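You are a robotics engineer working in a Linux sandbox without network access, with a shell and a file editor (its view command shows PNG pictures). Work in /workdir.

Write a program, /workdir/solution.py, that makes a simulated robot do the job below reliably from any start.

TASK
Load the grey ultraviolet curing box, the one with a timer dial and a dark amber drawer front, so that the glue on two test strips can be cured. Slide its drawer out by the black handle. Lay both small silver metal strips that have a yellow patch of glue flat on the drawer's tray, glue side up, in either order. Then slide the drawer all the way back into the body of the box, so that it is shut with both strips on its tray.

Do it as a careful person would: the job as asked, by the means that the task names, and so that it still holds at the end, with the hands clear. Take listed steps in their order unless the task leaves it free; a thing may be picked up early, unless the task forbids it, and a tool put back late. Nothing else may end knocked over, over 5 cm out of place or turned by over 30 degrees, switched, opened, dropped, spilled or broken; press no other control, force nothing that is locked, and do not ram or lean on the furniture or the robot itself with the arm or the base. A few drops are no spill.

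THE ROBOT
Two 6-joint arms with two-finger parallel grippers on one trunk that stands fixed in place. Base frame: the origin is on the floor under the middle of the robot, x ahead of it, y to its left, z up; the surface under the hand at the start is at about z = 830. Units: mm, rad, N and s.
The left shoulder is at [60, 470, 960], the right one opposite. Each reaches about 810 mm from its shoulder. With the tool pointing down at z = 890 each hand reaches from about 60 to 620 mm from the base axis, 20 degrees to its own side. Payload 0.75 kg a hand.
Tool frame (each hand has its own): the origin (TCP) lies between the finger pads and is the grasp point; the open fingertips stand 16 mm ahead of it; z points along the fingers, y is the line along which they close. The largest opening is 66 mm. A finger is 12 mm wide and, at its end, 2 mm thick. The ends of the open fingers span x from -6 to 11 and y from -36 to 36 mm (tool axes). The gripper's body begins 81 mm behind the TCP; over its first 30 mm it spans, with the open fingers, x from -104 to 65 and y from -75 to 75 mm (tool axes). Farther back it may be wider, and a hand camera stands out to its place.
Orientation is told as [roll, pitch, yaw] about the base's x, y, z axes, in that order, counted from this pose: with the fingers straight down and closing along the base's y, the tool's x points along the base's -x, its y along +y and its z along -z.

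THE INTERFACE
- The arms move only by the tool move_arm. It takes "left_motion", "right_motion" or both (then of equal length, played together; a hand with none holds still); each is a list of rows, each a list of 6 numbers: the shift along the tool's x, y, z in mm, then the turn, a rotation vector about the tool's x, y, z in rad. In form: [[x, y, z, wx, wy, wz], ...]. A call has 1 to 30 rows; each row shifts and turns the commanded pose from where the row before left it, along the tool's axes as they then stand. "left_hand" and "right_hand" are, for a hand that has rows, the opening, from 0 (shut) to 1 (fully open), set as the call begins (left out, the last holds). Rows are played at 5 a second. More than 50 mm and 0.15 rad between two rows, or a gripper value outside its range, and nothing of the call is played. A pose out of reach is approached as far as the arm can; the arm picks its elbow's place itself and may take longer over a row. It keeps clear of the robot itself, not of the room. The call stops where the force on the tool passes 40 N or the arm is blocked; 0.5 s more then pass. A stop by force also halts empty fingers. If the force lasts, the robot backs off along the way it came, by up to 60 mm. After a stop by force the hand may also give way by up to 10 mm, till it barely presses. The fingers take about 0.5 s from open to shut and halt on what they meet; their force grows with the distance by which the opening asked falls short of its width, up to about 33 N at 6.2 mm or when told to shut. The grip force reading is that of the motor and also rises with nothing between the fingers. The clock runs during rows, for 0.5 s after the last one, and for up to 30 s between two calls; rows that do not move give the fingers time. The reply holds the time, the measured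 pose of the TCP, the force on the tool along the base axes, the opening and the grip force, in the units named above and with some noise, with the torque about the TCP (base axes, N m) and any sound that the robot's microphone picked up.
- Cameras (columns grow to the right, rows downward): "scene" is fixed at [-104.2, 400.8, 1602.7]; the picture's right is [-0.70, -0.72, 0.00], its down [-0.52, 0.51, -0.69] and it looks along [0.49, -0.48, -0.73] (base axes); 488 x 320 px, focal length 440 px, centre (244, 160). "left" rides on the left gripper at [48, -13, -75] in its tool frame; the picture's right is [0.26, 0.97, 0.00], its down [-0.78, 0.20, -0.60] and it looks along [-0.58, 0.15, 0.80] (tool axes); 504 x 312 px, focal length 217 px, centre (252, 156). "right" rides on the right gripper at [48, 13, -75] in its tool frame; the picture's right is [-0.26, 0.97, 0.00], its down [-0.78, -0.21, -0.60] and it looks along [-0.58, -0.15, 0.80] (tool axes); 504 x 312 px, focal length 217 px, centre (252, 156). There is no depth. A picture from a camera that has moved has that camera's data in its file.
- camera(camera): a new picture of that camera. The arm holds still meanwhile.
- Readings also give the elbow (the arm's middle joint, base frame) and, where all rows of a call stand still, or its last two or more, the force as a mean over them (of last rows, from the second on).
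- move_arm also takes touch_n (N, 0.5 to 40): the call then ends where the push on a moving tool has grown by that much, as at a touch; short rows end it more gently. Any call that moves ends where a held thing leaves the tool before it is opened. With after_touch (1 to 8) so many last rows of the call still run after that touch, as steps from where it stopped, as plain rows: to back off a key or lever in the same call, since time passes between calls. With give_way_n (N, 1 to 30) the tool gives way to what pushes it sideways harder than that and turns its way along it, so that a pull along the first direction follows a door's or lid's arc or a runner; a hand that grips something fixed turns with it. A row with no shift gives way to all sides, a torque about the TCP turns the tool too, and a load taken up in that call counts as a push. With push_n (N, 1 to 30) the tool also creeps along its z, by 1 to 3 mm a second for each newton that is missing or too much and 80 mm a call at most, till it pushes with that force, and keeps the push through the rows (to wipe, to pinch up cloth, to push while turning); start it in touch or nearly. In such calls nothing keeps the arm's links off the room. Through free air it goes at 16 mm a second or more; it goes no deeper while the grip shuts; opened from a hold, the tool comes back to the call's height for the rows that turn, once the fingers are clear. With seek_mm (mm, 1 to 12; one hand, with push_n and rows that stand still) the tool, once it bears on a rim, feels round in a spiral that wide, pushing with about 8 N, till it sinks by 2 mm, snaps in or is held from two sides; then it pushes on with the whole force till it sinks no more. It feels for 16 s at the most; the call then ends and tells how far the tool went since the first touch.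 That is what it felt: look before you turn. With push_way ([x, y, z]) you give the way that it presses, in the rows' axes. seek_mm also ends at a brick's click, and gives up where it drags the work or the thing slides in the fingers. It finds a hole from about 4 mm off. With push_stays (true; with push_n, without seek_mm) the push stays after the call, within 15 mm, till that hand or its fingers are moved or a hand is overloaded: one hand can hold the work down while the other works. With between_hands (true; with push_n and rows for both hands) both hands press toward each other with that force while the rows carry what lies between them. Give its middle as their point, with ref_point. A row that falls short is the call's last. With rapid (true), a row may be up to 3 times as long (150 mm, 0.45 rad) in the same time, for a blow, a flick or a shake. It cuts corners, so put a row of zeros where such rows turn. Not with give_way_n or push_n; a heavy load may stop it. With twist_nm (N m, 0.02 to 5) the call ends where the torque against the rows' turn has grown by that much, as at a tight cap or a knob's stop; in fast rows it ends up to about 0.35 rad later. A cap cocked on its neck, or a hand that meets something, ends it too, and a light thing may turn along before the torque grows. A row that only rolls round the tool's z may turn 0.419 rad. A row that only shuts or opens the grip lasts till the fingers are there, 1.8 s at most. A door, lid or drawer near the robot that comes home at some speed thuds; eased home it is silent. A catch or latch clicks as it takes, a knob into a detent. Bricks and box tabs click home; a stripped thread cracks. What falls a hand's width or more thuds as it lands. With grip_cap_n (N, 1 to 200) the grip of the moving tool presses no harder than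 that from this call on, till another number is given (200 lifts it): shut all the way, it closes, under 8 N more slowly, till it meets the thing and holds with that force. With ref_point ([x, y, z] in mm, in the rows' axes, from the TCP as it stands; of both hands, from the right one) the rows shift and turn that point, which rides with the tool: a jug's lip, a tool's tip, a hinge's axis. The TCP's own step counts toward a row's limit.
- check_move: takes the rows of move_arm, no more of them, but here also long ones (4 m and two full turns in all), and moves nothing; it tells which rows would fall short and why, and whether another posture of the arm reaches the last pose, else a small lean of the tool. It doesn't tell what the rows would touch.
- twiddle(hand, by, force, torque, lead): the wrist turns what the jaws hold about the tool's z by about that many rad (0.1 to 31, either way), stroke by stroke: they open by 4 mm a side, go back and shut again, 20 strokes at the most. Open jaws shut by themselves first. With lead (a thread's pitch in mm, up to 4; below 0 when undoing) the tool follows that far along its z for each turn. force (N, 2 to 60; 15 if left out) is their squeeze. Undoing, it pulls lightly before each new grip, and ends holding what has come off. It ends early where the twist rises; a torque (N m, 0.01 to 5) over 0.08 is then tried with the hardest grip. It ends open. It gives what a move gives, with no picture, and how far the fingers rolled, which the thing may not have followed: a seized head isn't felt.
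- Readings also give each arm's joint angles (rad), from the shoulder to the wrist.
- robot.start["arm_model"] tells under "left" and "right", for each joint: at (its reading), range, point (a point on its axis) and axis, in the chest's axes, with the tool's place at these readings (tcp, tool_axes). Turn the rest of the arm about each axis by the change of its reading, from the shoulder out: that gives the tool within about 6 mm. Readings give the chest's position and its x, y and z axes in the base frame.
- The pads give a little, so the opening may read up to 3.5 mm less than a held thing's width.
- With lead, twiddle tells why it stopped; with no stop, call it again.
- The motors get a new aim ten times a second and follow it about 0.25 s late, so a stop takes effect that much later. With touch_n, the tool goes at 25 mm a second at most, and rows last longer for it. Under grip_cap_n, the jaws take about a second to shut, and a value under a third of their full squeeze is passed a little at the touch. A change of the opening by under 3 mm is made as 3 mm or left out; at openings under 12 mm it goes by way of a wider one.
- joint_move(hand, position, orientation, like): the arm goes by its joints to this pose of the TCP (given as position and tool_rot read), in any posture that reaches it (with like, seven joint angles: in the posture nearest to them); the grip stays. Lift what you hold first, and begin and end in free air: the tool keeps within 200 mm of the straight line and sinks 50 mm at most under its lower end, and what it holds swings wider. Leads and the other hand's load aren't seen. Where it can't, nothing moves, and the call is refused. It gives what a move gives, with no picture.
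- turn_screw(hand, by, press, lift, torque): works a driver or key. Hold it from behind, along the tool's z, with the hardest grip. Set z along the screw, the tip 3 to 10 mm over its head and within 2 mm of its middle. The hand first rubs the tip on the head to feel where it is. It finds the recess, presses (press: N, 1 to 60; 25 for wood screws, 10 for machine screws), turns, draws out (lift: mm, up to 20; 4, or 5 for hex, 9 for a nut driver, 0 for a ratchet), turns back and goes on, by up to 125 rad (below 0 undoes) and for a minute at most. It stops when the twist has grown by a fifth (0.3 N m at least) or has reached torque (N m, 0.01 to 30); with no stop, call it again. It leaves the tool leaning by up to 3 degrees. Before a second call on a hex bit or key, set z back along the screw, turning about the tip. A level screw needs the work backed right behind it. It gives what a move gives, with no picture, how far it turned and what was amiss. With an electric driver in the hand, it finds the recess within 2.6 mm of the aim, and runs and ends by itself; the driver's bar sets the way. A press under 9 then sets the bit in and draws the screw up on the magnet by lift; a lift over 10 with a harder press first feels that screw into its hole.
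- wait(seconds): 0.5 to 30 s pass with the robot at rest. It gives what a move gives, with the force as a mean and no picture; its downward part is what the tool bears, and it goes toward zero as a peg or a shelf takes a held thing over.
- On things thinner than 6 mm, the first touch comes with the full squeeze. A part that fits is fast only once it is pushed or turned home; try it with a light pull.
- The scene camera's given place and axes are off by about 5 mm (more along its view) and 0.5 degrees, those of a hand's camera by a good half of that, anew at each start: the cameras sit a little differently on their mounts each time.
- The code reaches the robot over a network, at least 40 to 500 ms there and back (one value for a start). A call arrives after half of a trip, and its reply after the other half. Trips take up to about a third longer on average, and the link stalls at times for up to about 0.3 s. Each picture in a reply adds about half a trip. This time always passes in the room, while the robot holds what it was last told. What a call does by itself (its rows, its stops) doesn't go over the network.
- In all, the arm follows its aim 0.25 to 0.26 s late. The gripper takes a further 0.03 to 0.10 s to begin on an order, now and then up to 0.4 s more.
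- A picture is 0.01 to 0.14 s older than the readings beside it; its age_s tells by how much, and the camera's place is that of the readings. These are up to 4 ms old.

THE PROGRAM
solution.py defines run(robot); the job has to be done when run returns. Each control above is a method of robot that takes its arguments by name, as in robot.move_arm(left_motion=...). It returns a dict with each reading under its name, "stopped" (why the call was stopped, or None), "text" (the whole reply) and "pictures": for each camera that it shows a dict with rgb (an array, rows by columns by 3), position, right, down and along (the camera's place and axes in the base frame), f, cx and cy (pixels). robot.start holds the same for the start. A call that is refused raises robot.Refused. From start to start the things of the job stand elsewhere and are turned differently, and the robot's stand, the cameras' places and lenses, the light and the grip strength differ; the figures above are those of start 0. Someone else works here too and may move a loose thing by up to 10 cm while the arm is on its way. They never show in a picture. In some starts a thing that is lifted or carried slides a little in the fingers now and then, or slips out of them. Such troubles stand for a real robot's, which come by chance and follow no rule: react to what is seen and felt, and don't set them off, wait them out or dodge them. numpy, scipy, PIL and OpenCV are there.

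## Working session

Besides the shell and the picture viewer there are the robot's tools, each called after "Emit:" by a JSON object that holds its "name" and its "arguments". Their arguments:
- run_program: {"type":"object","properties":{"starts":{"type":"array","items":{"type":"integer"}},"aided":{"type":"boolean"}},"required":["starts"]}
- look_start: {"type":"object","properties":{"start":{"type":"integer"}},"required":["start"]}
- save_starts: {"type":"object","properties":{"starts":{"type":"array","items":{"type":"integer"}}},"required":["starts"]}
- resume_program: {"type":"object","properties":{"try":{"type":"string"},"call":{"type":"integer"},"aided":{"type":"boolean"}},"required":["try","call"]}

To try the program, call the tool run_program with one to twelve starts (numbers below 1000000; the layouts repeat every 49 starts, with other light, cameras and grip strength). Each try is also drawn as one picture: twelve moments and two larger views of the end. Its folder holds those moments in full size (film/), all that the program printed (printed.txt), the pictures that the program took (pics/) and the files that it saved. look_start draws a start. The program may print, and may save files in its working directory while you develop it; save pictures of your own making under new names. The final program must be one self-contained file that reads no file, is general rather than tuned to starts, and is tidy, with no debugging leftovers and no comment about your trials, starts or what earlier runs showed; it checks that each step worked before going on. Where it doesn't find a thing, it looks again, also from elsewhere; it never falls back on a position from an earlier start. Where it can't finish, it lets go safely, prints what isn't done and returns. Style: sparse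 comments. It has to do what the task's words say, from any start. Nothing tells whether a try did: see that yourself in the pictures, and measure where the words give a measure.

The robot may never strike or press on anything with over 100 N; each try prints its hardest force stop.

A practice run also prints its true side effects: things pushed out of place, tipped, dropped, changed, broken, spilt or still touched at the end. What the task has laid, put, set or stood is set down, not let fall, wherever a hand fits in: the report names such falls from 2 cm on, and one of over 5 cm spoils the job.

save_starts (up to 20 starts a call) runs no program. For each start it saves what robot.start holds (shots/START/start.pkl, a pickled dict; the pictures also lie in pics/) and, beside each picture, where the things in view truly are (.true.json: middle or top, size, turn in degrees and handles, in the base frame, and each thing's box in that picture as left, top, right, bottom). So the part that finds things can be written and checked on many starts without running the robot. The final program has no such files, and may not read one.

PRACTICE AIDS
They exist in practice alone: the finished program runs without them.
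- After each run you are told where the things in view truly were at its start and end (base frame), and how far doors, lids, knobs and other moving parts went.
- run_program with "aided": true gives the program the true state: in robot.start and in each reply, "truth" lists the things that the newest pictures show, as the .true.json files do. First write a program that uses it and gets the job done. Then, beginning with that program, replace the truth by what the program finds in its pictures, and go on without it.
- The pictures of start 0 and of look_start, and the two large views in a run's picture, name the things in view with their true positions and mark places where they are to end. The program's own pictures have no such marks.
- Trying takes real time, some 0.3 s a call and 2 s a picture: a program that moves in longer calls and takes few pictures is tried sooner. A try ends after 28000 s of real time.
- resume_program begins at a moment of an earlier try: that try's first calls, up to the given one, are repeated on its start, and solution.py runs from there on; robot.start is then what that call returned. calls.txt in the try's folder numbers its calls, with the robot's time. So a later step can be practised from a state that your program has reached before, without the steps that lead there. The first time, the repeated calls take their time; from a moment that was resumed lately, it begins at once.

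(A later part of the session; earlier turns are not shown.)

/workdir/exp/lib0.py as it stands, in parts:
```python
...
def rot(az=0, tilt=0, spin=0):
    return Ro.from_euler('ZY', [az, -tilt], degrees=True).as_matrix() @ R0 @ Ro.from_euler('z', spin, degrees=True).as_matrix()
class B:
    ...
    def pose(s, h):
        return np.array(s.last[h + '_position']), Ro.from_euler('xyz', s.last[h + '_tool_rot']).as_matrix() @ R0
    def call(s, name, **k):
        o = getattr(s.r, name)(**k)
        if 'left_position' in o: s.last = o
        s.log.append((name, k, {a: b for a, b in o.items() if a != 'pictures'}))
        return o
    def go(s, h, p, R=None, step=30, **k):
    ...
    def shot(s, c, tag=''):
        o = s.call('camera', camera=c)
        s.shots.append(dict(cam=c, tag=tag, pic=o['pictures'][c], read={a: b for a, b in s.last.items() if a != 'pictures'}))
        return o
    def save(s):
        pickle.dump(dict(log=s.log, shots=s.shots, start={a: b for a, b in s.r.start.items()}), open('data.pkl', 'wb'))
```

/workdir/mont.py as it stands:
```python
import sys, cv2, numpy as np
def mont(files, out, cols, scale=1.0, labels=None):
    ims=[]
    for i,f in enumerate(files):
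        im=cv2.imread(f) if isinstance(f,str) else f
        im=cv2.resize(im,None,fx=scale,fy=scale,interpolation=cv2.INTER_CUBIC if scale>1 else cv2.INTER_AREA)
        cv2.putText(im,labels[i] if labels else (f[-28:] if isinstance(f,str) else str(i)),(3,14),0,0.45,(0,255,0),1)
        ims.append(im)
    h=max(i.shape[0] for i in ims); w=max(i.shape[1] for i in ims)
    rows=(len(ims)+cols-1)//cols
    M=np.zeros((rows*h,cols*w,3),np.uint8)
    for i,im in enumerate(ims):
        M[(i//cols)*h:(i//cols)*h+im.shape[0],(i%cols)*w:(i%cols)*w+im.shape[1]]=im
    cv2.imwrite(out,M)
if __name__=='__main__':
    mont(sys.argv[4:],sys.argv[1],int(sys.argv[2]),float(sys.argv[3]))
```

View /workdir/tmp/m.png

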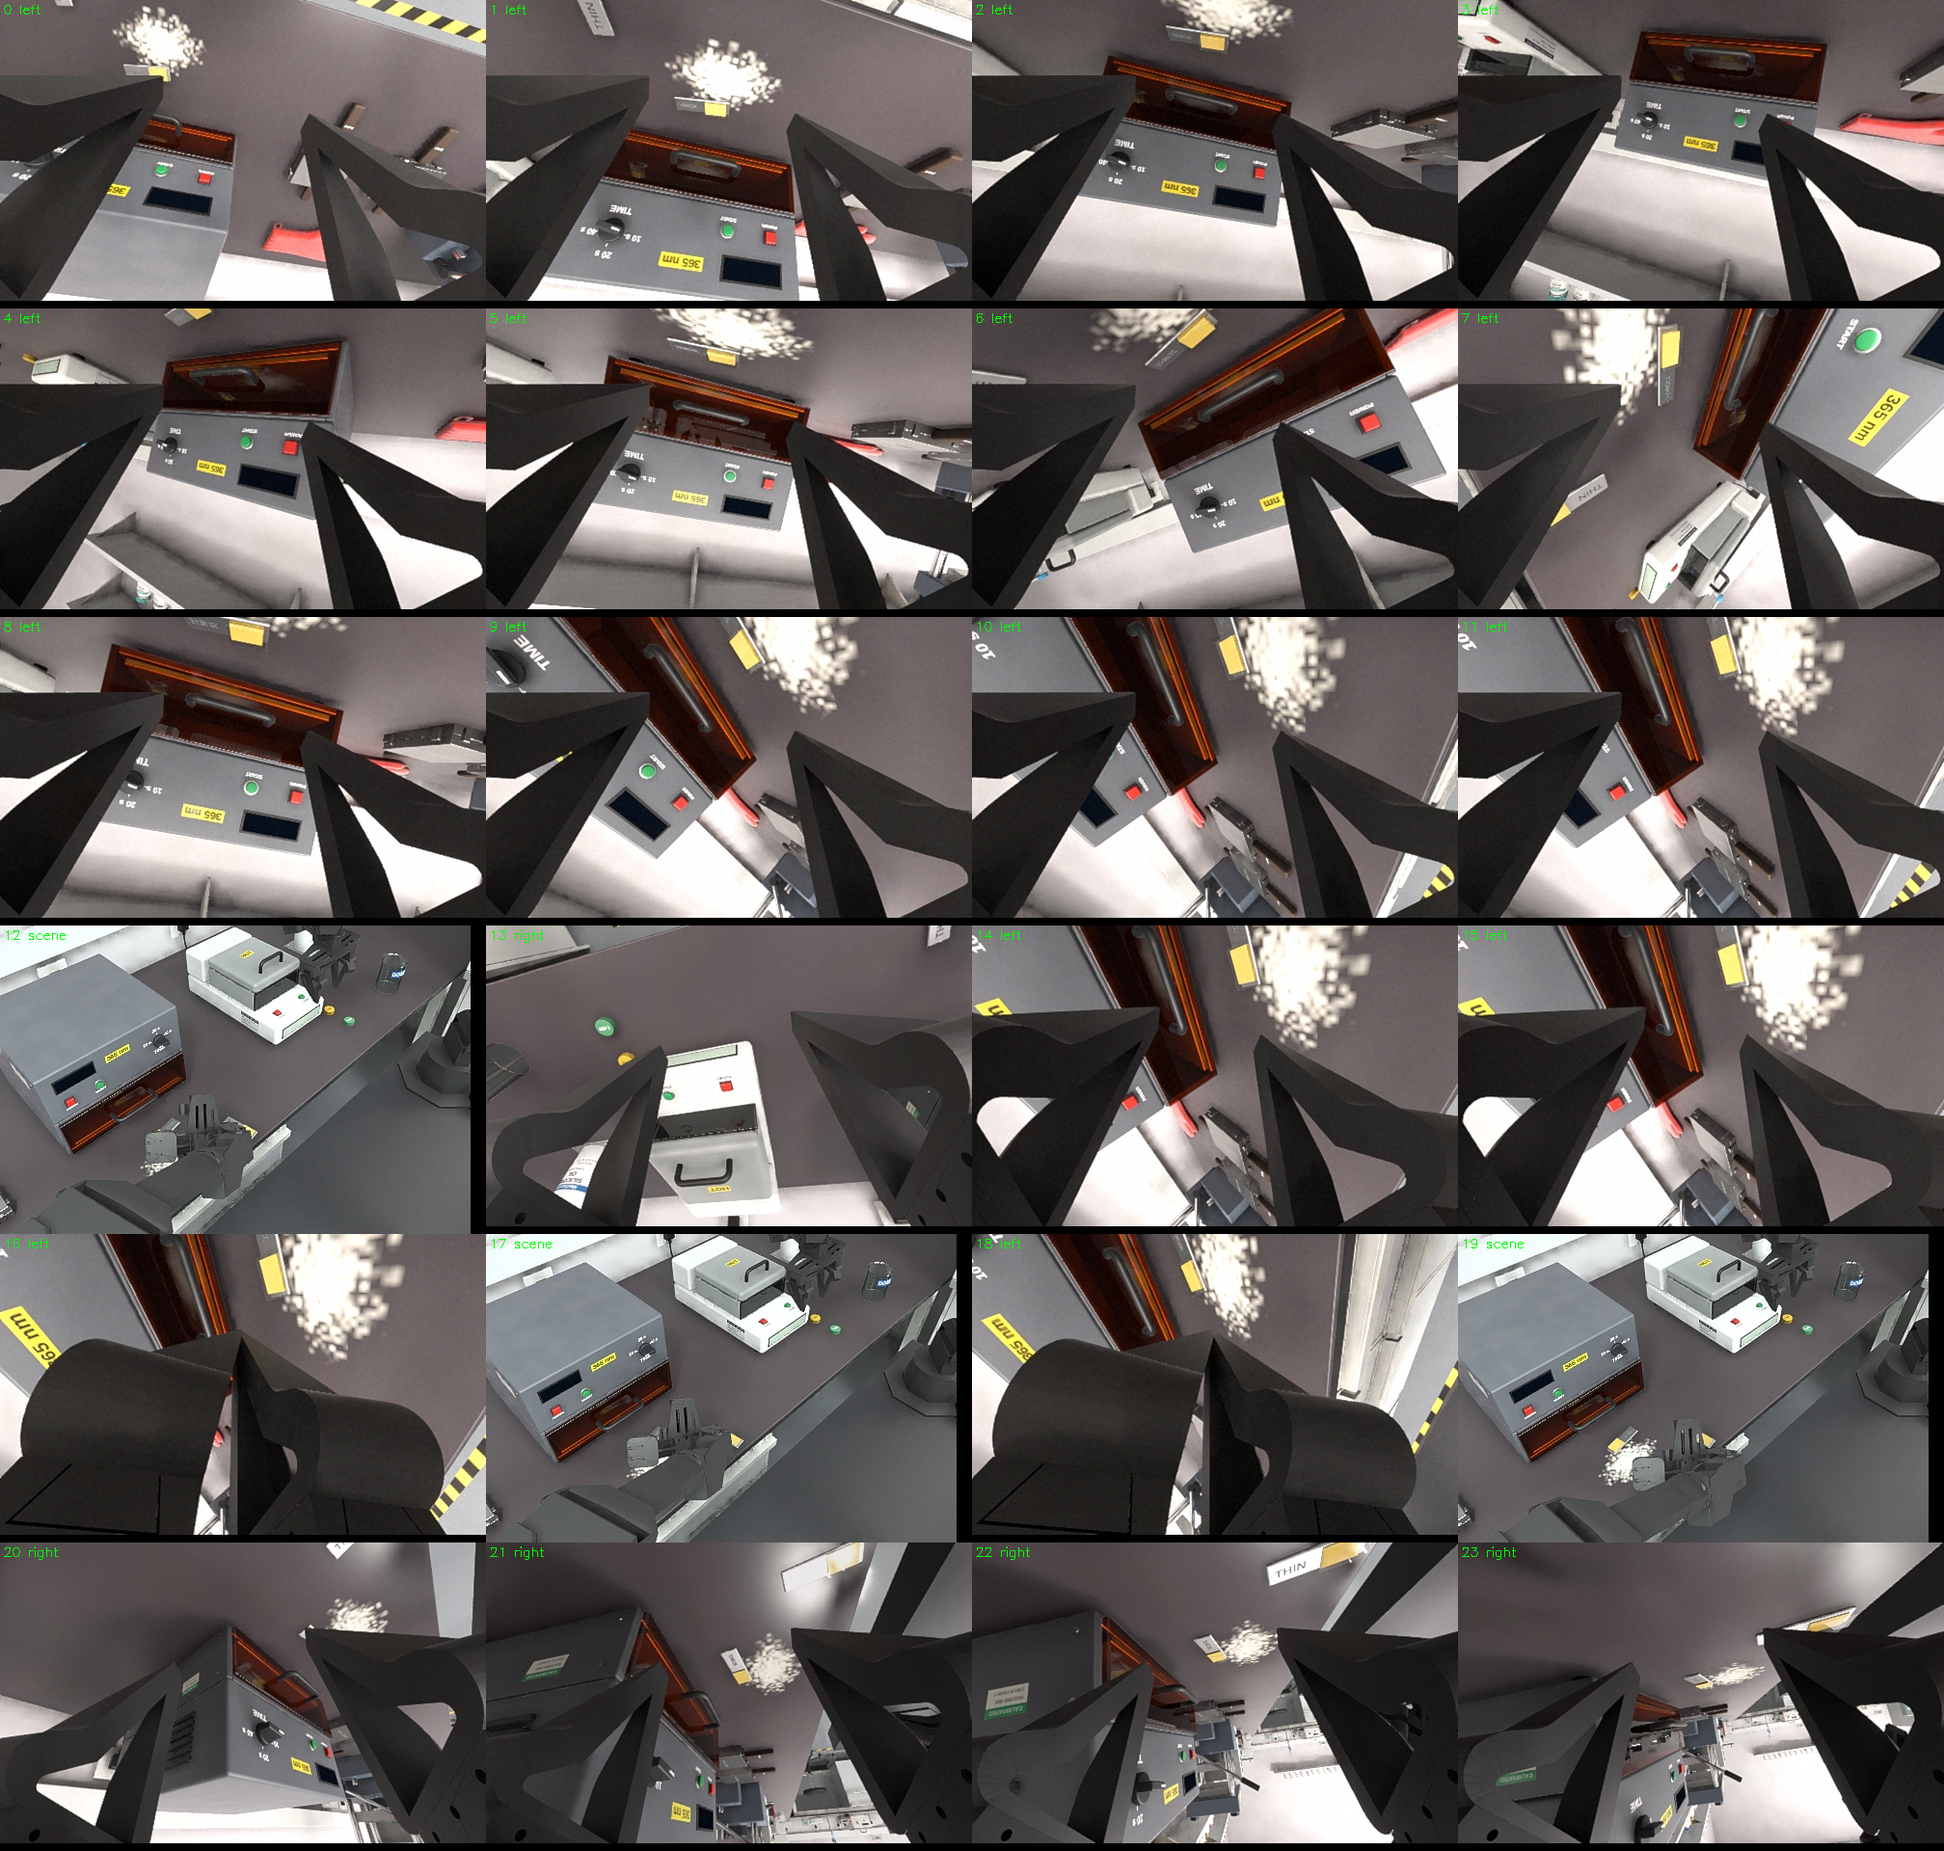

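```bash
cd /workdir; cat > exp/kin.py <<'E'
import numpy as np
from scipy.spatial.transform import Rotation as Ro
R0 = np.diag([-1.0, 1.0, -1.0])
J=[0,1,3,4,5,6]
class Kin:
    def __init__(s, m, chest=(0,0,960.)):
        s.q0=np.array(m['at'])[J]; s.pt=np.array(m['point'])[J]+chest; s.ax=np.array(m['axis'])[J]; s.ax/=np.linalg.norm(s.ax,axis=1)[:,None]
        s.tcp=np.array(m['tcp'])+chest; s.R=Ro.from_matrix(np.array(m['tool_axes']).T).as_matrix(); s.rng=np.array(m['range'])[J]
    def fk(s,q,jac=False):
        R=np.eye(3); t=np.zeros(3); A=[];P=[]
        for j in range(6):
            A.append(R@s.ax[j]); P.append(R@s.pt[j]+t)
            Rj=Ro.from_rotvec(s.ax[j]*(q[j]-s.q0[j])).as_matrix()
            t=t+R@(s.pt[j]-Rj@s.pt[j]); R=R@Rj
        p=R@s.tcp+t
        if jac:
            A=np.array(A); return p,R@s.R,np.vstack([np.cross(A,p-np.array(P)).T,A.T])
        return p,R@s.R
    def ik(s,p,R,q):
        q=np.array(q,float)
        for i in range(20):
            p1,R1,Jc=s.fk(q,True)
            e=np.r_[p-p1,Ro.from_matrix(R@R1.T).as_rotvec()*200]; Jc[3:]*=200
            q+=np.linalg.solve(Jc.T@Jc+1*np.eye(6),Jc.T@e)
        return q
E
cat > tmp/a3.py <<'E'
import sys,pickle; sys.path.insert(0,'exp')
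from kin import *
np.set_printoptions(precision=1,suppress=True,linewidth=170)
D=pickle.load(open(sys.argv[1]+'/data.pkl','rb'))
for h in ('left','right'):
    K=Kin(D['start']['arm_model'][h]); st=D['start']
    p=np.array(st[h+'_position']); R=Ro.from_euler('xyz',st[h+'_tool_rot']).as_matrix()@R0
    qp=np.array(st[h+'_joint angles'])[J]
    n=0
    for name,k,o in D['log']:
        if name!='move_arm' or h+'_motion' not in k: continue
        for r in k[h+'_motion']:
            p=p+R@r[:3]; R=R@Ro.from_rotvec(r[3:]).as_matrix()
        q=np.array(o[h+'_joint angles'])[J]
        qc=K.ik(p,R,q)
        pf,Rf,Jc=K.fk(q,True)
        n+=1
        if 'out of reach' in o['text']: break
        tau=Jc.T@np.r_[np.array(o[h+'_contact_force'])/1000,o[h+'_wrist_torque']]
        if h=='left' and n<24 and n%2: qp=q; continue
        print(h[0],'fkerr',pf-o[h+'_position'],'dq',np.degrees(q-qp),'q-qc',np.degrees(q-qc),'tau',tau)
        qp=q
E
python3 tmp/a3.py runs/005_start0
```

```text
l fkerr [0.1 0.3 0.4] dq [0. 0. 0. 0. 0. 0.] q-qc [-0. -0. -0. -0.  0. -0.] tau [ 0.2  0.2 -0.3  0.  -0.3  0.1]
l fkerr [-0.1  0.4 -0.2] dq [ 0.   0.   0.1  0.   0.  -0.1] q-qc [-0.  -0.   0.1 -0.   0.  -0.1] tau [ 0.2  0.1 -0.2  0.1 -0.1  0.1]
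l fkerr [0.1 0.2 0.1] dq [ 0.   0.   0.5  0.  -0.4  0. ] q-qc [-0.   0.1 -0.3 -0.   0.2 -0.1] tau [ 0.2 -0.7 -2.6  0.1 -0.9  0. ]
l fkerr [ 0.1 -0.1  0.1] dq [ 0.   0.   0.5  0.  -0.4  0. ] q-qc [-0.   0.3 -0.3 -0.   0.2 -0.1] tau [ 0.3 -0.4 -3.   0.2 -1.4  0. ]
l fkerr [-0.1  0.1 -0.2] dq [ 0.   0.   0.5  0.  -0.4  0. ] q-qc [-0.   0.5 -0.2 -0.   0.2 -0.1] tau [ 0.1 -0.7 -3.5  0.  -1.5  0.1]
l fkerr [-0.1 -0.1 -0.2] dq [ 0.   0.  -0.3  0.   0.2  0. ] q-qc [-0.   0.3  0.4 -0.  -0.4 -0.1] tau [0.3 1.6 3.  0.1 0.6 0. ]
l fkerr [ 0.2 -0.2 -0.2] dq [ 0.   0.  -0.6  0.   0.4  0. ] q-qc [-0.   0.1  0.4 -0.  -0.4 -0.1] tau [-0.2  1.5  3.1 -0.1  0.8  0. ]
l fkerr [ 0.3  0.2 -0.2] dq [ 0.   0.  -0.6  0.   0.3  0. ] q-qc [-0.  -0.   0.5 -0.  -0.4 -0.1] tau [-0.6  1.3  3.5 -0.5  1.1 -0. ]
l fkerr [ 0.  -0.2 -0.4] dq [-0.3  0.   0.   0.   0.1 -0.3] q-qc [ 0.1  0.4 -0.  -0.  -0.2  0.1] tau [ 0.1  0.6 -0.4  0.1 -1.   0.1]
l fkerr [0.  0.3 0.4] dq [-0.3  0.   0.   0.   0.  -0.2] q-qc [ 0.1  0.7 -0.5  0.  -0.2  0.1] tau [ 0.4 -0.3 -3.6  0.2 -2.6  0.1]
l fkerr [-0.   0.   0.5] dq [0.3 0.  0.  0.  0.  0.2] q-qc [-0.3  0.3  0.2 -0.  -0.2 -0.3] tau [-0.3  0.5 -1.1 -0.3 -1.1 -0. ]
l fkerr [ 0.2 -0.4  0.5] dq [ 0.3  0.  -0.3  0.   0.   0.3] q-qc [-0.2 -0.2  0.2 -0.  -0.2 -0.3] tau [-0.5  1.   3.2 -0.4  1.2 -0. ]
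l fkerr [ 0.1 -0.4  0.2] dq [ 30.7   6.6  19.8 -19.7 -33.9  36.8] q-qc [-0.3 -0.3 -0.5 -0.   0.2 -0.3] tau [-0.5 -1.9 -1.7 -0.4  0.2  0. ]
l fkerr [-0.3 -0.4  0.3] dq [ 0.3  0.   1.  -0.3 -0.7  0.3] q-qc [-0.2 -0.4 -0.4 -0.2  0.1 -0.2] tau [-0.4 -2.  -1.9 -0.7  0.1 -0. ]
l fkerr [0.1 0.  0.1] dq [ 12.   -0.2  10.2 -28.9  -2.8  26.8] q-qc [-0.2  0.2 -0.3  0.1 -0.1 -0.1] tau [ 0.7 -0.9 -2.7 -0.7 -1.5  0. ]
l fkerr [-0.1 -0.1  0.2] dq [ 0.2  0.   0.  -0.5  0.5  0.3] q-qc [ 0.1  0.9 -0.4  0.1  0.2  0.2] tau [ 1.1  0.3 -1.6 -0.1 -1.6  0.1]
l fkerr [ 0.3 -0.   0.2] dq [ -4.1 -22.2  13.6  -2.6 -12.3 -20.8] q-qc [ 0.6  0.9 -0.2 -0.7  0.8  0.8] tau [ 1.6  0.3 -3.1 -0.4 -1.7  0.1]
l fkerr [ 0.4  0.5 -0.3] dq [-0.5 -0.3  0.4  0.5 -0.9 -0.8] q-qc [ 0.4  0.6  0.2 -0.8  0.6  0.4] tau [ 1.7  0.7 -2.8 -0.5 -1.8 -0. ]
l fkerr [ 0.2  0.5 -0.2] dq [ -47.6  -12.    17.9   80.5  -32.1 -113.9] q-qc [ 0.1  0.4 -0.2  0.3 -0.2 -0.4] tau [ 0.   0.2 -2.9  0.2 -1.6 -0.1]
l fkerr [ 0.1 -0.2  0.4] dq [ 0.2 -0.2  0.1 -2.9 -0.1  2.6] q-qc [-0.3  0.6 -0.3  1.1 -0.1 -1.1] tau [-0.8  0.2 -3.3  0.1 -1.7  0. ]
l fkerr [ 0.  -0.5  0.3] dq [ 57.4  45.2 -20.6 -98.1  44.7 162.7] q-qc [-0.2 -0.8  1.  -1.  -0.3  0.1] tau [-1.7 -0.4  2.5  0.8  1.4 -0. ]
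l fkerr [-0.1  0.4 -0. ] dq [ 0.1  1.1 -1.7  1.4  0.5 -0.4] q-qc [ 0.1 -0.5  0.5 -0.5  0.5  0.1] tau [-1.5 -0.8  2.8  1.   2.1  0. ]
l fkerr [-0.3  0.1  0.1] dq [-10.4  -1.6  -3.7   2.7  -7.9 -57.6] q-qc [ 0.2  1.3  0.5 -0.5  0.5  0.5] tau [ 0.2  3.1  2.1  0.9 -0.5 -0. ]
l fkerr [ 0.3  0.4 -0.1] dq [-0.1 -2.  -0.1  0.3 -0.1 -0.9] q-qc [ 0.1  1.1  0.5 -0.1  0.4 -0. ] tau [ 0.9  3.   1.3  0.8 -0.9  0. ]
l fkerr [-0.2  0.1  0.3] dq [ -0.1  -0.2  -0.2  -0.8  -0.1 -44.2] q-qc [ 0.1  0.7  0.3 -0.4  0.3  0.3] tau [-0.1  1.6  1.6  0.6 -0.1 -0. ]
l fkerr [-0.  -0.1  0.6] dq [ 0.   0.  -0.1  0.6  0.  -0.9] q-qc [-0.   0.4 -0.  -0.1  0.  -0.3] tau [ 0.8  1.1 -0.   0.1 -0.8 -0. ]
l fkerr [ 0.2  0.3 -0.1] dq [ 0.1  0.   0.2 -0.2  0.2 90.4] q-qc [-0.   0.1 -0.1 -0.1  0.2 -0.4] tau [ 0.7  0.1 -1.3 -0.4 -0.7 -0. ]
l fkerr [0.3 0.2 0.1] dq [ 0.   0.   0.  -0.1  0.   0.5] q-qc [ 0.1 -0.2 -0.3 -0.1  0.4  0. ] tau [ 0.3 -0.9 -0.6 -0.2  0.1  0. ]
l fkerr [ 0.   0.2 -0.3] dq [ 0.   0.1  0.4 -0.6 -0.4 44.9] q-qc [ 0.1 -0.4 -0.1 -0.6  0.3  0.1] tau [ 0.2 -2.1 -1.7 -0.6  0.4  0. ]
l fkerr [-0.2 -0.1 -0.3] dq [0.  0.2 0.  0.7 0.2 0. ] q-qc [ 0.1 -0.5  0.3 -0.6  0.1  0.4] tau [-0.8 -1.1  0.6  0.1  0.9  0. ]
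r fkerr [-0.   0.1  0.4] dq [-20.2 -36.4  45.6   0.2  -9.6 -20. ] q-qc [-0.1  0.7 -0.1  0.2 -0.2  0.1] tau [ 0.  -0.3 -4.5 -0.  -2.9  0. ]
r fkerr [0.3 0.  0.8] dq [  3.1  19.6 -18.1   4.8 -21.5 -57.6] q-qc [-0.3 -1.3  1.3  0.1 -0.2  0.2] tau [ 0.9  1.6  5.4  0.1  3.8 -0. ]
r fkerr [ 0.4 -0.  -0.3] dq [ 0.   1.4 -1.1  0.1 -0.3 -0.6] q-qc [-0.2 -1.1  1.2  0.1 -0.5 -0.1] tau [ 0.2  1.3  5.5 -0.3  3.8 -0.1]
r fkerr [0.5 0.1 0.5] dq [  0.4  12.2  -9.5   9.1   2.9 -30.5] q-qc [-0.3 -0.7  0.4  0.1 -0.1  0.1] tau [ 1.3  2.1  5.9 -0.3  4.1 -0. ]
r fkerr [-0.3  0.7  0.6] dq [ 0.1  0.   0.   0.2  0.  -0.1] q-qc [-0.2 -0.2 -0.5  0.2  0.5  0.2] tau [-0.5 -1.3 -0.6 -0.2  0.3  0. ]
r fkerr [ 0.   0.  -0.5] dq [ -6.9  -5.5  28.4  27.6 -26.2 -29.1] q-qc [ 0.2  1.7 -0.5 -0.5  0.4  0.3] tau [-1.7  1.4 -3.9  0.4 -3.  -0. ]
r fkerr [-0.1  0.6 -0.2] dq [-0.6 -2.   0.7  1.3 -0.3 -0.7] q-qc [ 0.1  1.6 -0.1  0.2  0.1 -0.3] tau [-1.4  1.4 -3.9  0.4 -3.  -0.1]
r fkerr [-0.3 -0.  -0.5] dq [ -4.4   0.2  11.1  18.   -5.4 -23.5] q-qc [ 0.2 -1.  -0.2  0.1  0.3  0.1] tau [-0.2 -2.4 -2.1  0.5  0.  -0. ]
r fkerr [-0.3  0.7 -0. ] dq [-0.2  2.7  0.3  0.5 -0.1 -0.6] q-qc [ 0.2 -0.9  0.1  0.7  0.5 -0.2] tau [ 1.1 -0.9  1.7 -0.2  1.1  0.1]
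r fkerr [ 0.2 -0.2 -0.3] dq [  7.2  -2.5 -47.5 -46.8  46.8  53.3] q-qc [-0.7 -1.3  1.4  0.9 -0.6 -0.3] tau [ 0.4  1.8  5.2 -0.4  3.9 -0. ]
r fkerr [ 0.2 -0.2 -0.3] dq [ 0.5  0.8 -2.1 -0.5  1.2  0.2] q-qc [-0.6 -0.9  0.7  0.5 -0.2 -0.1] tau [ 1.3  1.9  5.5 -0.   4.2 -0. ]
```

```bash
cd /workdir; python3 - <<'E'
import pickle,cv2,numpy as np
from mont import mont
S=pickle.load(open('runs/005_start0/data.pkl','rb'))['shots']
ims=[]
for i in (1,4,8,21):
    im=S[i]['pic']['rgb'][::-1,::-1,::-1]
    im=(255*(im/255.)**0.65).astype(np.uint8)
    ims.append(im.copy())
mont(ims,'tmp/m.png',2,2)
E
```

```text
(no output)
```

View /workdir/tmp/m.png

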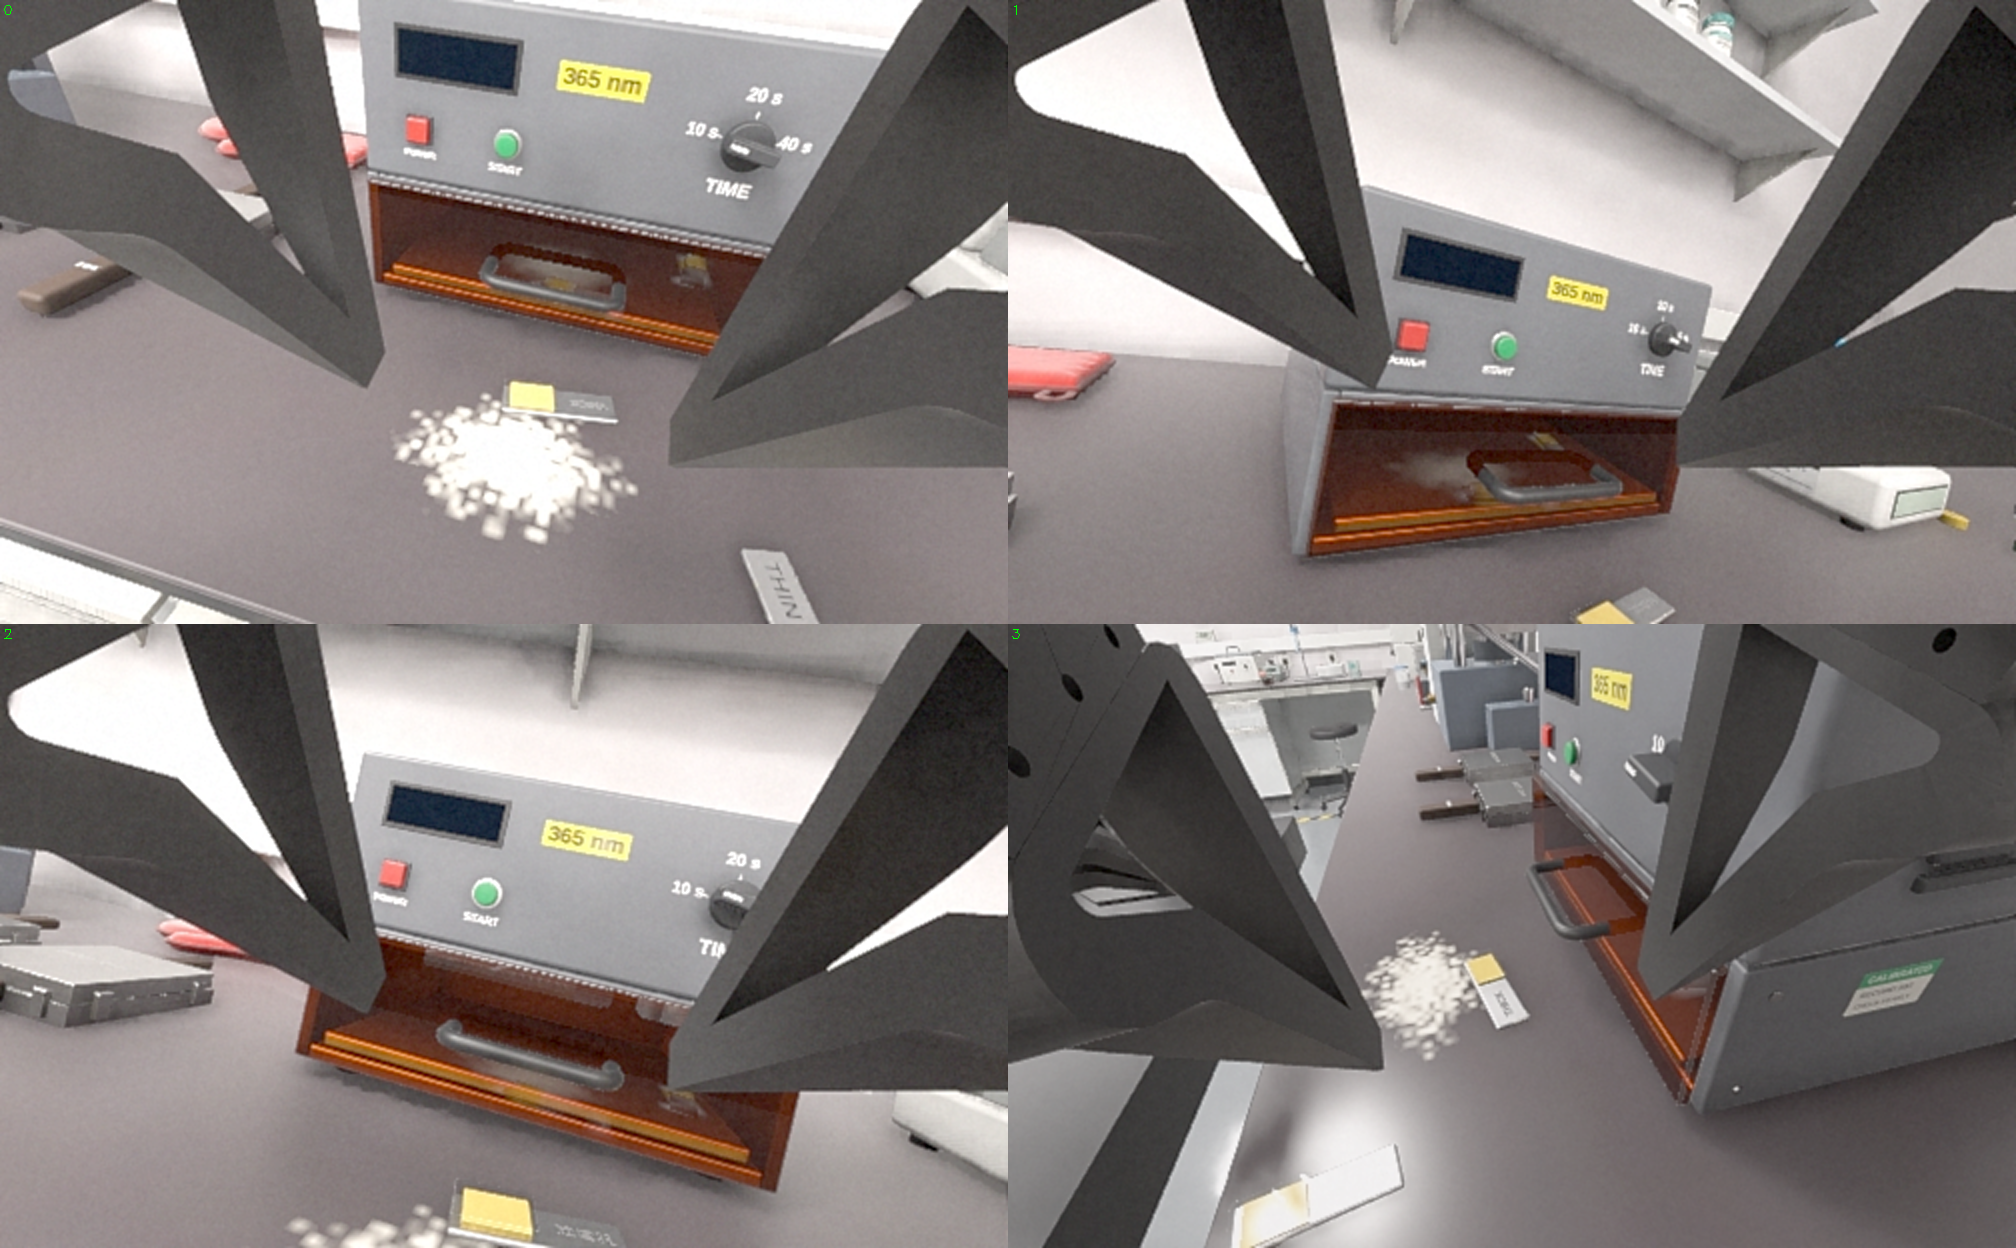

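```bash
cd /workdir; cat > exp/e2.py <<'E'
def run(robot):
    b = B(robot)
    try: main(b, robot)
    finally: b.save()
def main(b, robot):
    T = {t['name']: t for t in robot.start['truth']}
    h = np.array(T['ultraviolet curing box drawer']['handles'][0])
    H = np.array([h[0], h[1], 0])
    def go2(a, p, R, **k):
        b.go(a, p, R, **k); b.go(a, p, R)
    go2('left', [300, 500, 1080], rot())
    for p, R in [((-200, -150, 1050), rot(20, 45)), ((-200, -100, 1000), rot(20, 20)), ((-150, -200, 1000), rot(45, 45)), ((-180, -150, 950), rot(30, 55)), ((-180, -100, 950), rot(0, 55)),
                 ((-180, -100, 950), rot(20, 45, -45)), ((-180, -100, 950), rot(20, 45, 45)), ((-150, -50, 950), rot(40, 40)), ((-120, -150, 1050), rot(40, 30)), ((-100, -100, 950), rot(45, 40)),
                 ((-100, -100, 900), rot(45, 35)), ((-180, -150, 900), rot(15, 35)), ((-180, -150, 880), rot(15, 20)), ((-180, -150, 880), rot(15, 0)), ((-200, -150, 1050), rot(20, 45))]:
        go2('right', np.array(p) + H, R)
        b.shot('right')
    go2('right', [300, -250, 1080], rot())
    go2('left', H + [-150, 0, 1000], rot(0, 45))
    b.shot('left')
    R = rot(0, 55, 90)
    go2('left', H + [-150, 0, 970], R); b.shot('left')
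    go2('left', h - 70 * R[:, 2], R, left_hand=0.7); b.shot('left')
    go2('left', h - 30 * R[:, 2], R); b.shot('left')
    go2('left', h, R); b.shot('left')
    o = b.call('move_arm', left_motion=[[0]*6]*3, left_hand=0); print(o['text'])
    b.shot('left'); b.shot('scene')
    for i in range(8):
        p, Rr = b.pose('left')
        v = Rr.T @ [-9, 0, 0]
        o = b.call('move_arm', left_motion=[[*map(float, v), 0, 0, 0]] * 3); print(o['left_position'], o['left_contact_force'], o['left_width'], o['stopped'])
        if i in (2, 5): b.shot('left')
    b.shot('left'); b.shot('scene')
    for p, R in [((-60, -250, 1050), rot(60, 20)), ((-60, -200, 1000), rot(90, 20)), ((-60, -220, 950), rot(90, 40)), ((-60, -250, 890), rot(90, 45)),((-60, -250, 1100), rot(70, 10))]:
        go2('right', np.array(p) + H, R)
        b.shot('right')
    b.shot('left')
E
cat exp/lib0.py exp/e2.py > solution.py
```

```text
(no output)
```

Emit:
{"name": "run_program", "arguments": {"starts": [0], "aided": true}}

```text
start 0: the program ran to its end; ended at 97 s after 95 calls; force stops 0; side effects: uv drawer is still touched; picture: runs/006_start0/film.png
truly, at the start (base frame, mm): ultraviolet curing box drawer middle [587.0, 150.0, 867.0], slid to 0.0 (shut 0.0, open 200.0); glued coupon middle [303.0, -1.0, 834.0], turned -169.0 degrees; glued coupon middle [413.0, 126.0, 835.0], turned 101.0 degrees; ultraviolet curing box timer dial middle [490.0, 50.0, 1002.0], turned to 0.0 degrees (shut 0.0, open 160.0); ultraviolet curing box power button middle [497.0, 265.0, 978.0], slid to -0.0 (shut 0.0, open 3.0); ultraviolet curing box start button middle [497.0, 200.0, 978.0], slid to -0.0 (shut 0.0, open 3.0); ultraviolet curing box middle [650.0, 150.0, 945.0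], turned -90.0 degrees; sheet mould middle [477.0, 510.0, 841.0], turned -90.0 degrees; mould top plate middle [546.0, 510.0, 853.0], turned -90.0 degrees; sixth compounding bench drawer middle [432.0, 95.0, 659.0], slid to 0.0 (shut 0.0, open 360.0)
truly, at the end (base frame, mm): ultraviolet curing box drawer middle [387.0, 150.0, 867.0], slid to 200.0 (shut 0.0, open 200.0); glued coupon middle [303.0, -1.0, 834.0], turned -169.0 degrees; ultraviolet curing box tray top [390.0, 150.0, 862.0], turned -90.0 degrees; ultraviolet curing box timer dial middle [490.0, 50.0, 1002.0], turned to 0.0 degrees (shut 0.0, open 160.0); ultraviolet curing box start button middle [497.0, 200.0, 978.0], slid to -0.0 (shut 0.0, open 3.0); ultraviolet curing box power button middle [497.0, 265.0, 978.0], slid to -0.0 (shut 0.0, open 3.0); moisture analyser power button middle [465.0, -300.0, 903.0], slid to -0.0 (shut 0.0, open 3.0); sixth compounding bench drawer middle [432.0, 95.0, 659.0], slid to 0.0 (shut 0.0, open 360.0); moisture analyser lid middle [598.0, -350.0, 964.0], turned to -0.0 degrees (shut 0.0, open 85.0); ultraviolet curing box middle [650.0, 150.0, 945.0], turned -90.0 degrees; moisture analyser middle [600.0, -350.0, 905.0], turned -90.0 degrees; sheet mould middle [477.0, 510.0, 841.0], turned -90.0 degrees; mould top plate middle [546.0, 510.0, 853.0], turned -90.0 degrees
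truly, parts that move: ultraviolet curing box drawer slides from 0 (shut) to 200 (open) mm: 0 at the start, 0 to 200 on the way, 200 at the end; ultraviolet curing box timer dial turns from 0 (shut) to 160 (open) degrees: 0 at the start, 0 to 0 on the way, 0 at the end; ultraviolet curing box power button slides from 0 (shut) to 3 (open) mm: -0 at the start, -0 to -0 on the way, -0 at the end; ultraviolet curing box start button slides from 0 (shut) to 3 (open) mm: -0 at the start, -0 to -0 on the way, -0 at the end; sixth compounding bench drawer slides from 0 (shut) to 360 (open) mm: 0 at the start, 0 to 0 on the way, 0 at the end; hot press pump lever turns from 0 (shut) to 28 (open) degrees: -0 at the start, -0 to -0 on the way, -0 at the end; moisture analyser lid turns from 0 (shut) to 85 (open) degrees: -0 at the start, -0 to -0 on the way, -0 at the end; fifth compounding bench drawer slides from 0 (shut) to 360 (open) mm: 0 at the start, 0 to 0 on the way, 0 at the end
idth: 6.8
left_grasp_force: 33.4
left_joint angles: [0.927, 0.426, 0.0, 1.885, -1.445, 0.724, 0.482]
left_elbow: [167.0, 326.9, 1208.1]
right_position: [298.9, -253.2, 1084.0]
right_tool_rot: [0.011, 0.0, 0.002]
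right_contact_force: [1.6, 0.9, -0.6]
right_mean force: [1.16, 0.6, -1.28]
right_wrist_torque: [0.14, -0.05, 0.04]
right_width: 65.9
right_grasp_force: 0.0
right_joint angles: [0.733, -0.126, 0.0, 1.634, 0.007, 1.627, 0.731]
right_elbow: [75.9, -454.9, 1264.9]
left joints allow a turn about the tool's z of: [3.491, -2.443]
chest position: [0.1, 0.1, 960.0]
chest axes: [[1.0, 0.0, 0.0], [0.0, 1.0, 0.0], [0.0, 0.0, 1.0]]
[442.7, 150.0, 892.9] [10.6, -5.3, 4.2] 6.8 None
[415.9, 149.9, 893.0] [9.4, -5.7, 4.6] 6.8 None
[389.7, 149.8, 893.1] [7.8, -5.2, 2.9] 6.8 None
[361.8, 150.1, 893.4] [7.4, -3.8, 4.0] 6.8 None
[336.5, 150.0, 893.3] [6.9, -5.2, 5.5] 6.5 None
[308.2, 149.9, 893.7] [6.7, -4.4, 4.9] 6.5 None
[280.3, 149.8, 893.5] [5.5, -3.3, 5.7] 6.5 None
[266.9, 151.2, 894.7] [33.2, -11.5, -0.5] 6.8 None
right go [ 400. -100. 1050.] err [-0.3 -4.   2.3] [-0.2 -0.1 -0.8] F [-11.2 -11.8  -5.6] w 65.9 None q [ 45.4  14.7   0.   74.3   4.7  71.8 -14.6] []
right go [ 400. -100. 1050.] err [1.9 2.  0.2] [0.1 0.1 0. ] F [-11.7 -13.   -6.1] w 65.9 None q [ 45.4  15.8   0.   73.1   5.4  71.8 -15.5] []
right go [ 400.  -50. 1000.] err [-0.1 -0.9  0.4] [-0.2 -0.3 -0. ] F [-13.4 -14.7  -4.8] w 65.9 None q [ 46.   26.8   0.   65.5  14.   73.4 -46.4] []
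right go [ 400.  -50. 1000.] err [-0.4  0.7  0. ] [-0.  -0.1  0.4] F [-14.9 -16.2  -4.9] w 65.9 None q [ 46.1  27.2   0.   65.1  14.3  73.6 -46.7] []
right go [400. -70. 950.] err [ -1.    2.7 -17.7] [-1.1  1.4  0.7] F [13.9 12.2 -3. ] w 65.9 None q [ 38.8  22.6   0.   92.3  42.6  48.3 -75.8] []
right go [400. -70. 950.] err [-1.4  0.8  1. ] [ 0.4 -0.1 -0.1] F [15.6 11.1 -1.4] w 65.9 None q [ 38.7  19.9   0.   93.4  43.1  47.6 -75.8] []
right go [ 400. -100.  890.] err [ 2.1  2.1 20.5] [ 1.3 -1.7 -0.3] F [1.7 1.  5.8] w 65.9 None q [ 34.   20.5   0.  104.4  61.1  42.  -99.4] []
right go [ 400. -100.  890.] err [-0.7 -0.6  0.1] [ 0.4 -0.2  0.2] F [2.6 1.3 5.5] w 65.9 None q [  33.9   22.7    0.   104.9   61.9   42.  -101. ] []
right go [ 400. -100. 1100.] err [ 2.6  0.2 -5.1] [-0.5  0.9 -0.4] F [-16.6 -17.  -12.4] w 65.9 None q [ 45.5  27.4   0.   44.5   4.4 100.  -23.1] []
right go [ 400. -100. 1100.] err [ 3.3  2.  -7.6] [-0.6  0.5 -0.2] F [12.3 12.1  9.5] w 65.9 None q [ 45.7  27.4   0.   45.    4.   99.3 -23.1] []
```

```bash
cd /workdir; python3 - <<'E'
import pickle,cv2,numpy as np
from mont import mont
D=pickle.load(open('runs/006_start0/data.pkl','rb'));S=D['shots']
print(len(S))
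for t in D['log'][-1][2]['truth']:
    if 'tray' in t['name']: print(t)
idx=[1,3,7,10,11,12,13,16,17,18,19,20,22,24,25,26,27,28,29,30]
mont([(255*(S[i]['pic']['rgb'][...,::-1]/255.)**.75).astype(np.uint8) for i in idx],'tmp/m.png',4,0.95,[str(i) for i in idx])
E
```

```text
32
{'name': 'ultraviolet curing box tray', 'top': [390.0, 150.0, 862.0], 'size': [220.0, 140.0], 'yaw': -90.0}
```

View /workdir/tmp/m.png

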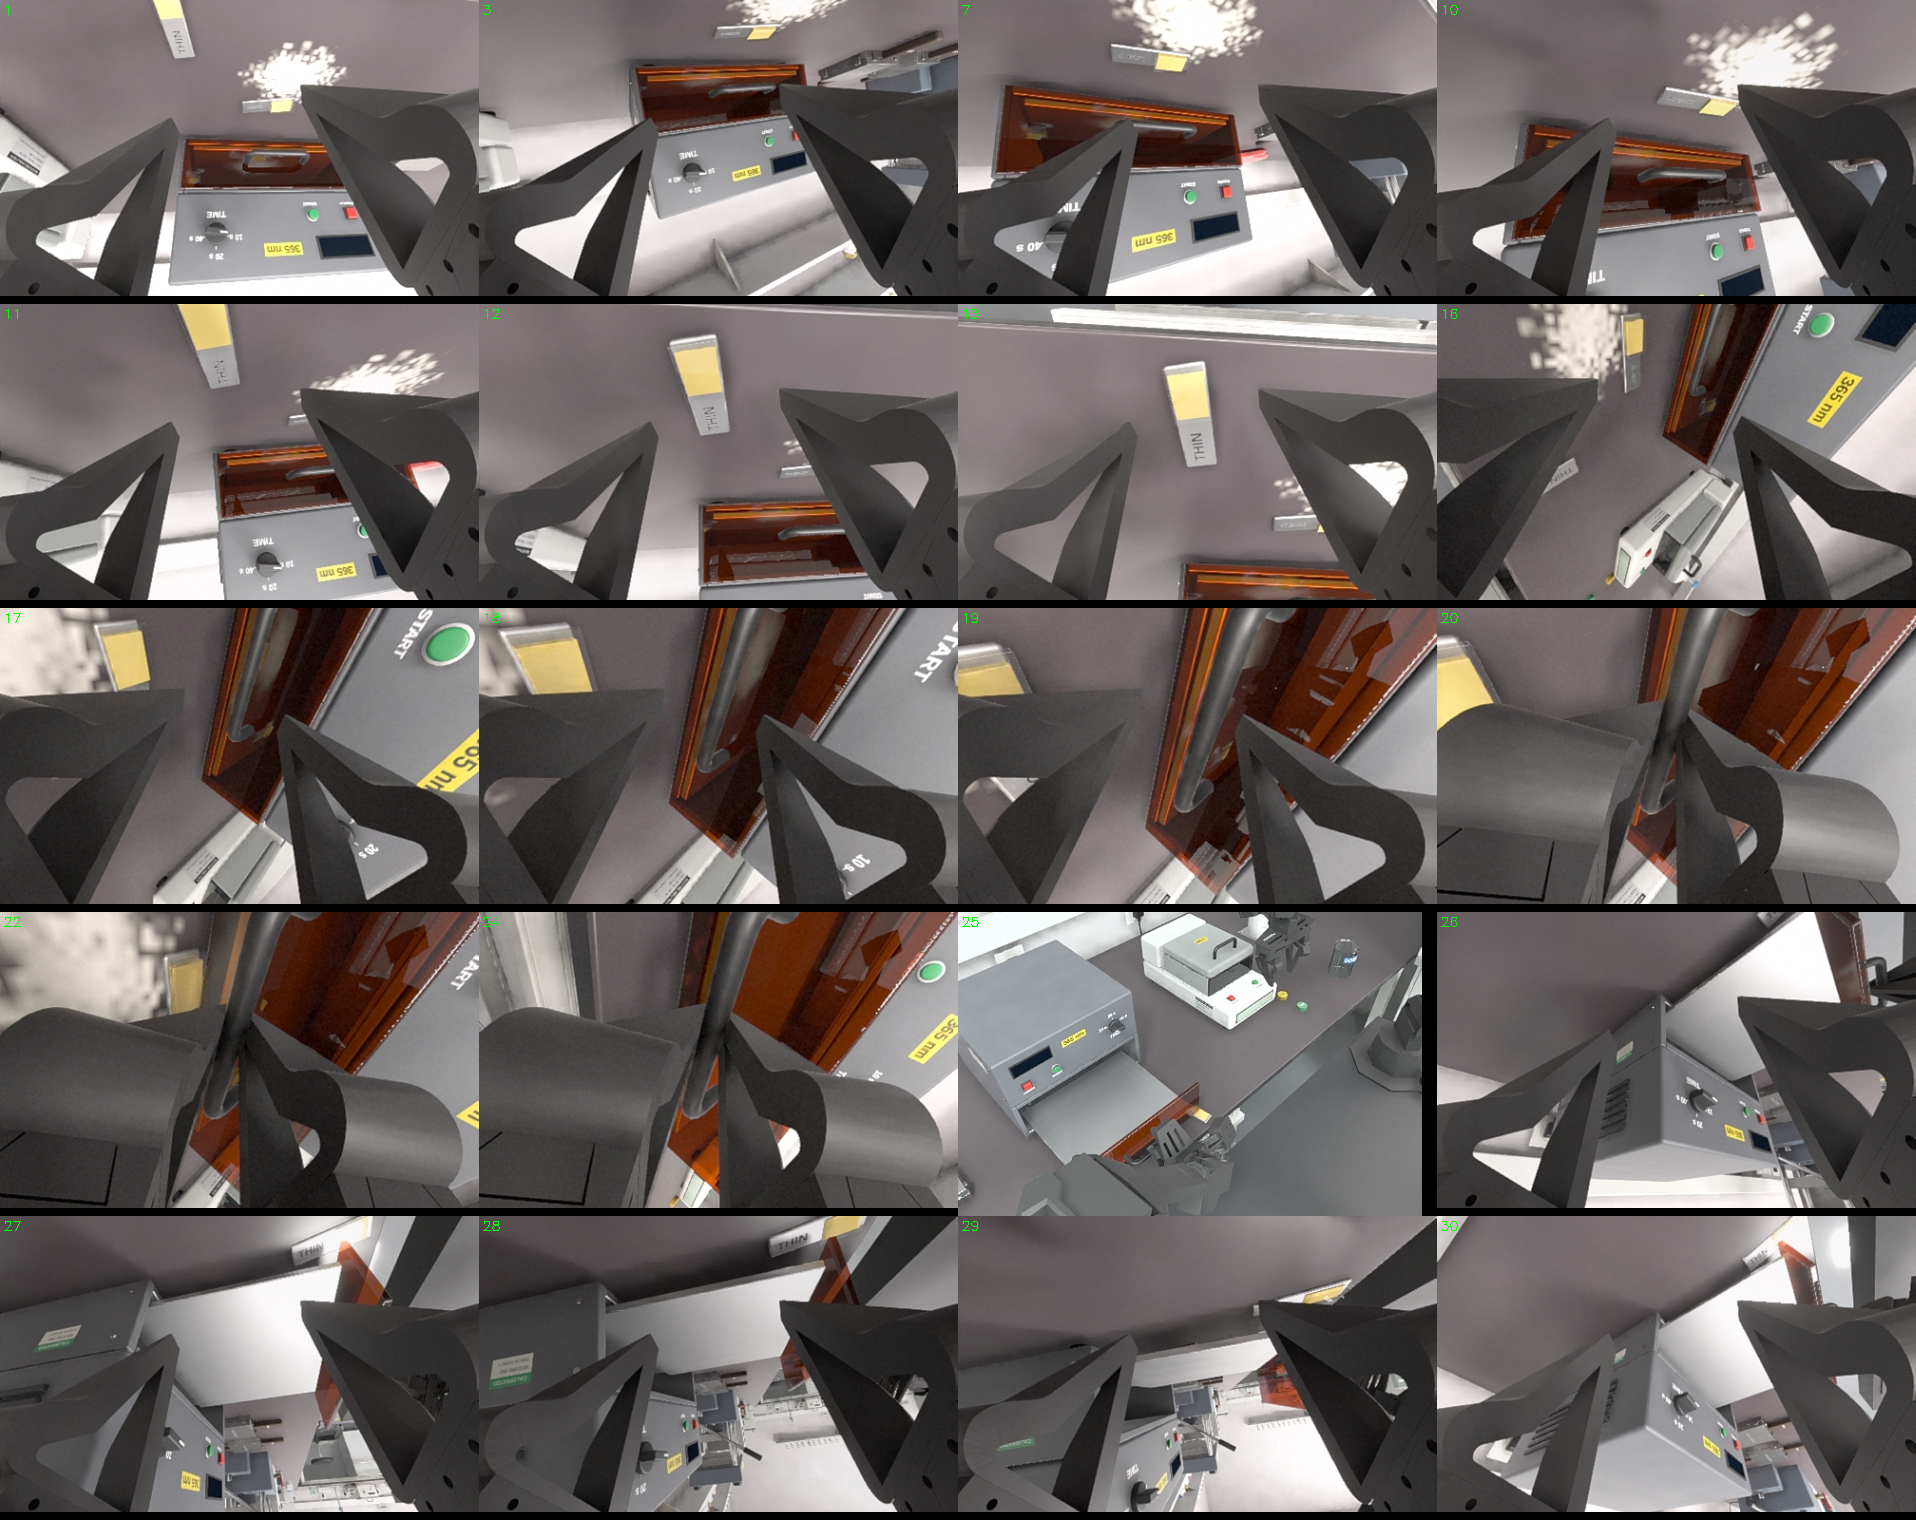

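```bash
cd /workdir; cat > tmp/a4.py <<'E'
import pickle,cv2,numpy as np,sys
sys.path.insert(0,'.')
from mont import mont
from scipy.spatial.transform import Rotation as Ro
from scipy.optimize import least_squares
np.set_printoptions(precision=1,suppress=True,linewidth=170)
S=pickle.load(open('runs/006_start0/data.pkl','rb'))['shots']
S0=pickle.load(open('runs/005_start0/data.pkl','rb'))['shots']
def crop(s,x,y,w=130,h=110):
    return s['pic']['rgb'][y:y+h,x:x+w,::-1][::-1,::-1].copy()
ims=[crop(S[12],160,25),crop(S[17],70,0),crop(S[18],0,0),crop(S[7],100,10),crop(S[29],290,30),crop(S[28],290,0,130),crop(S[10],220,50),crop(S0[8],170,0)]
mont(ims,'tmp/m.png',4,3.8)
E
python3 tmp/a4.py
```

```text
(no output)
```

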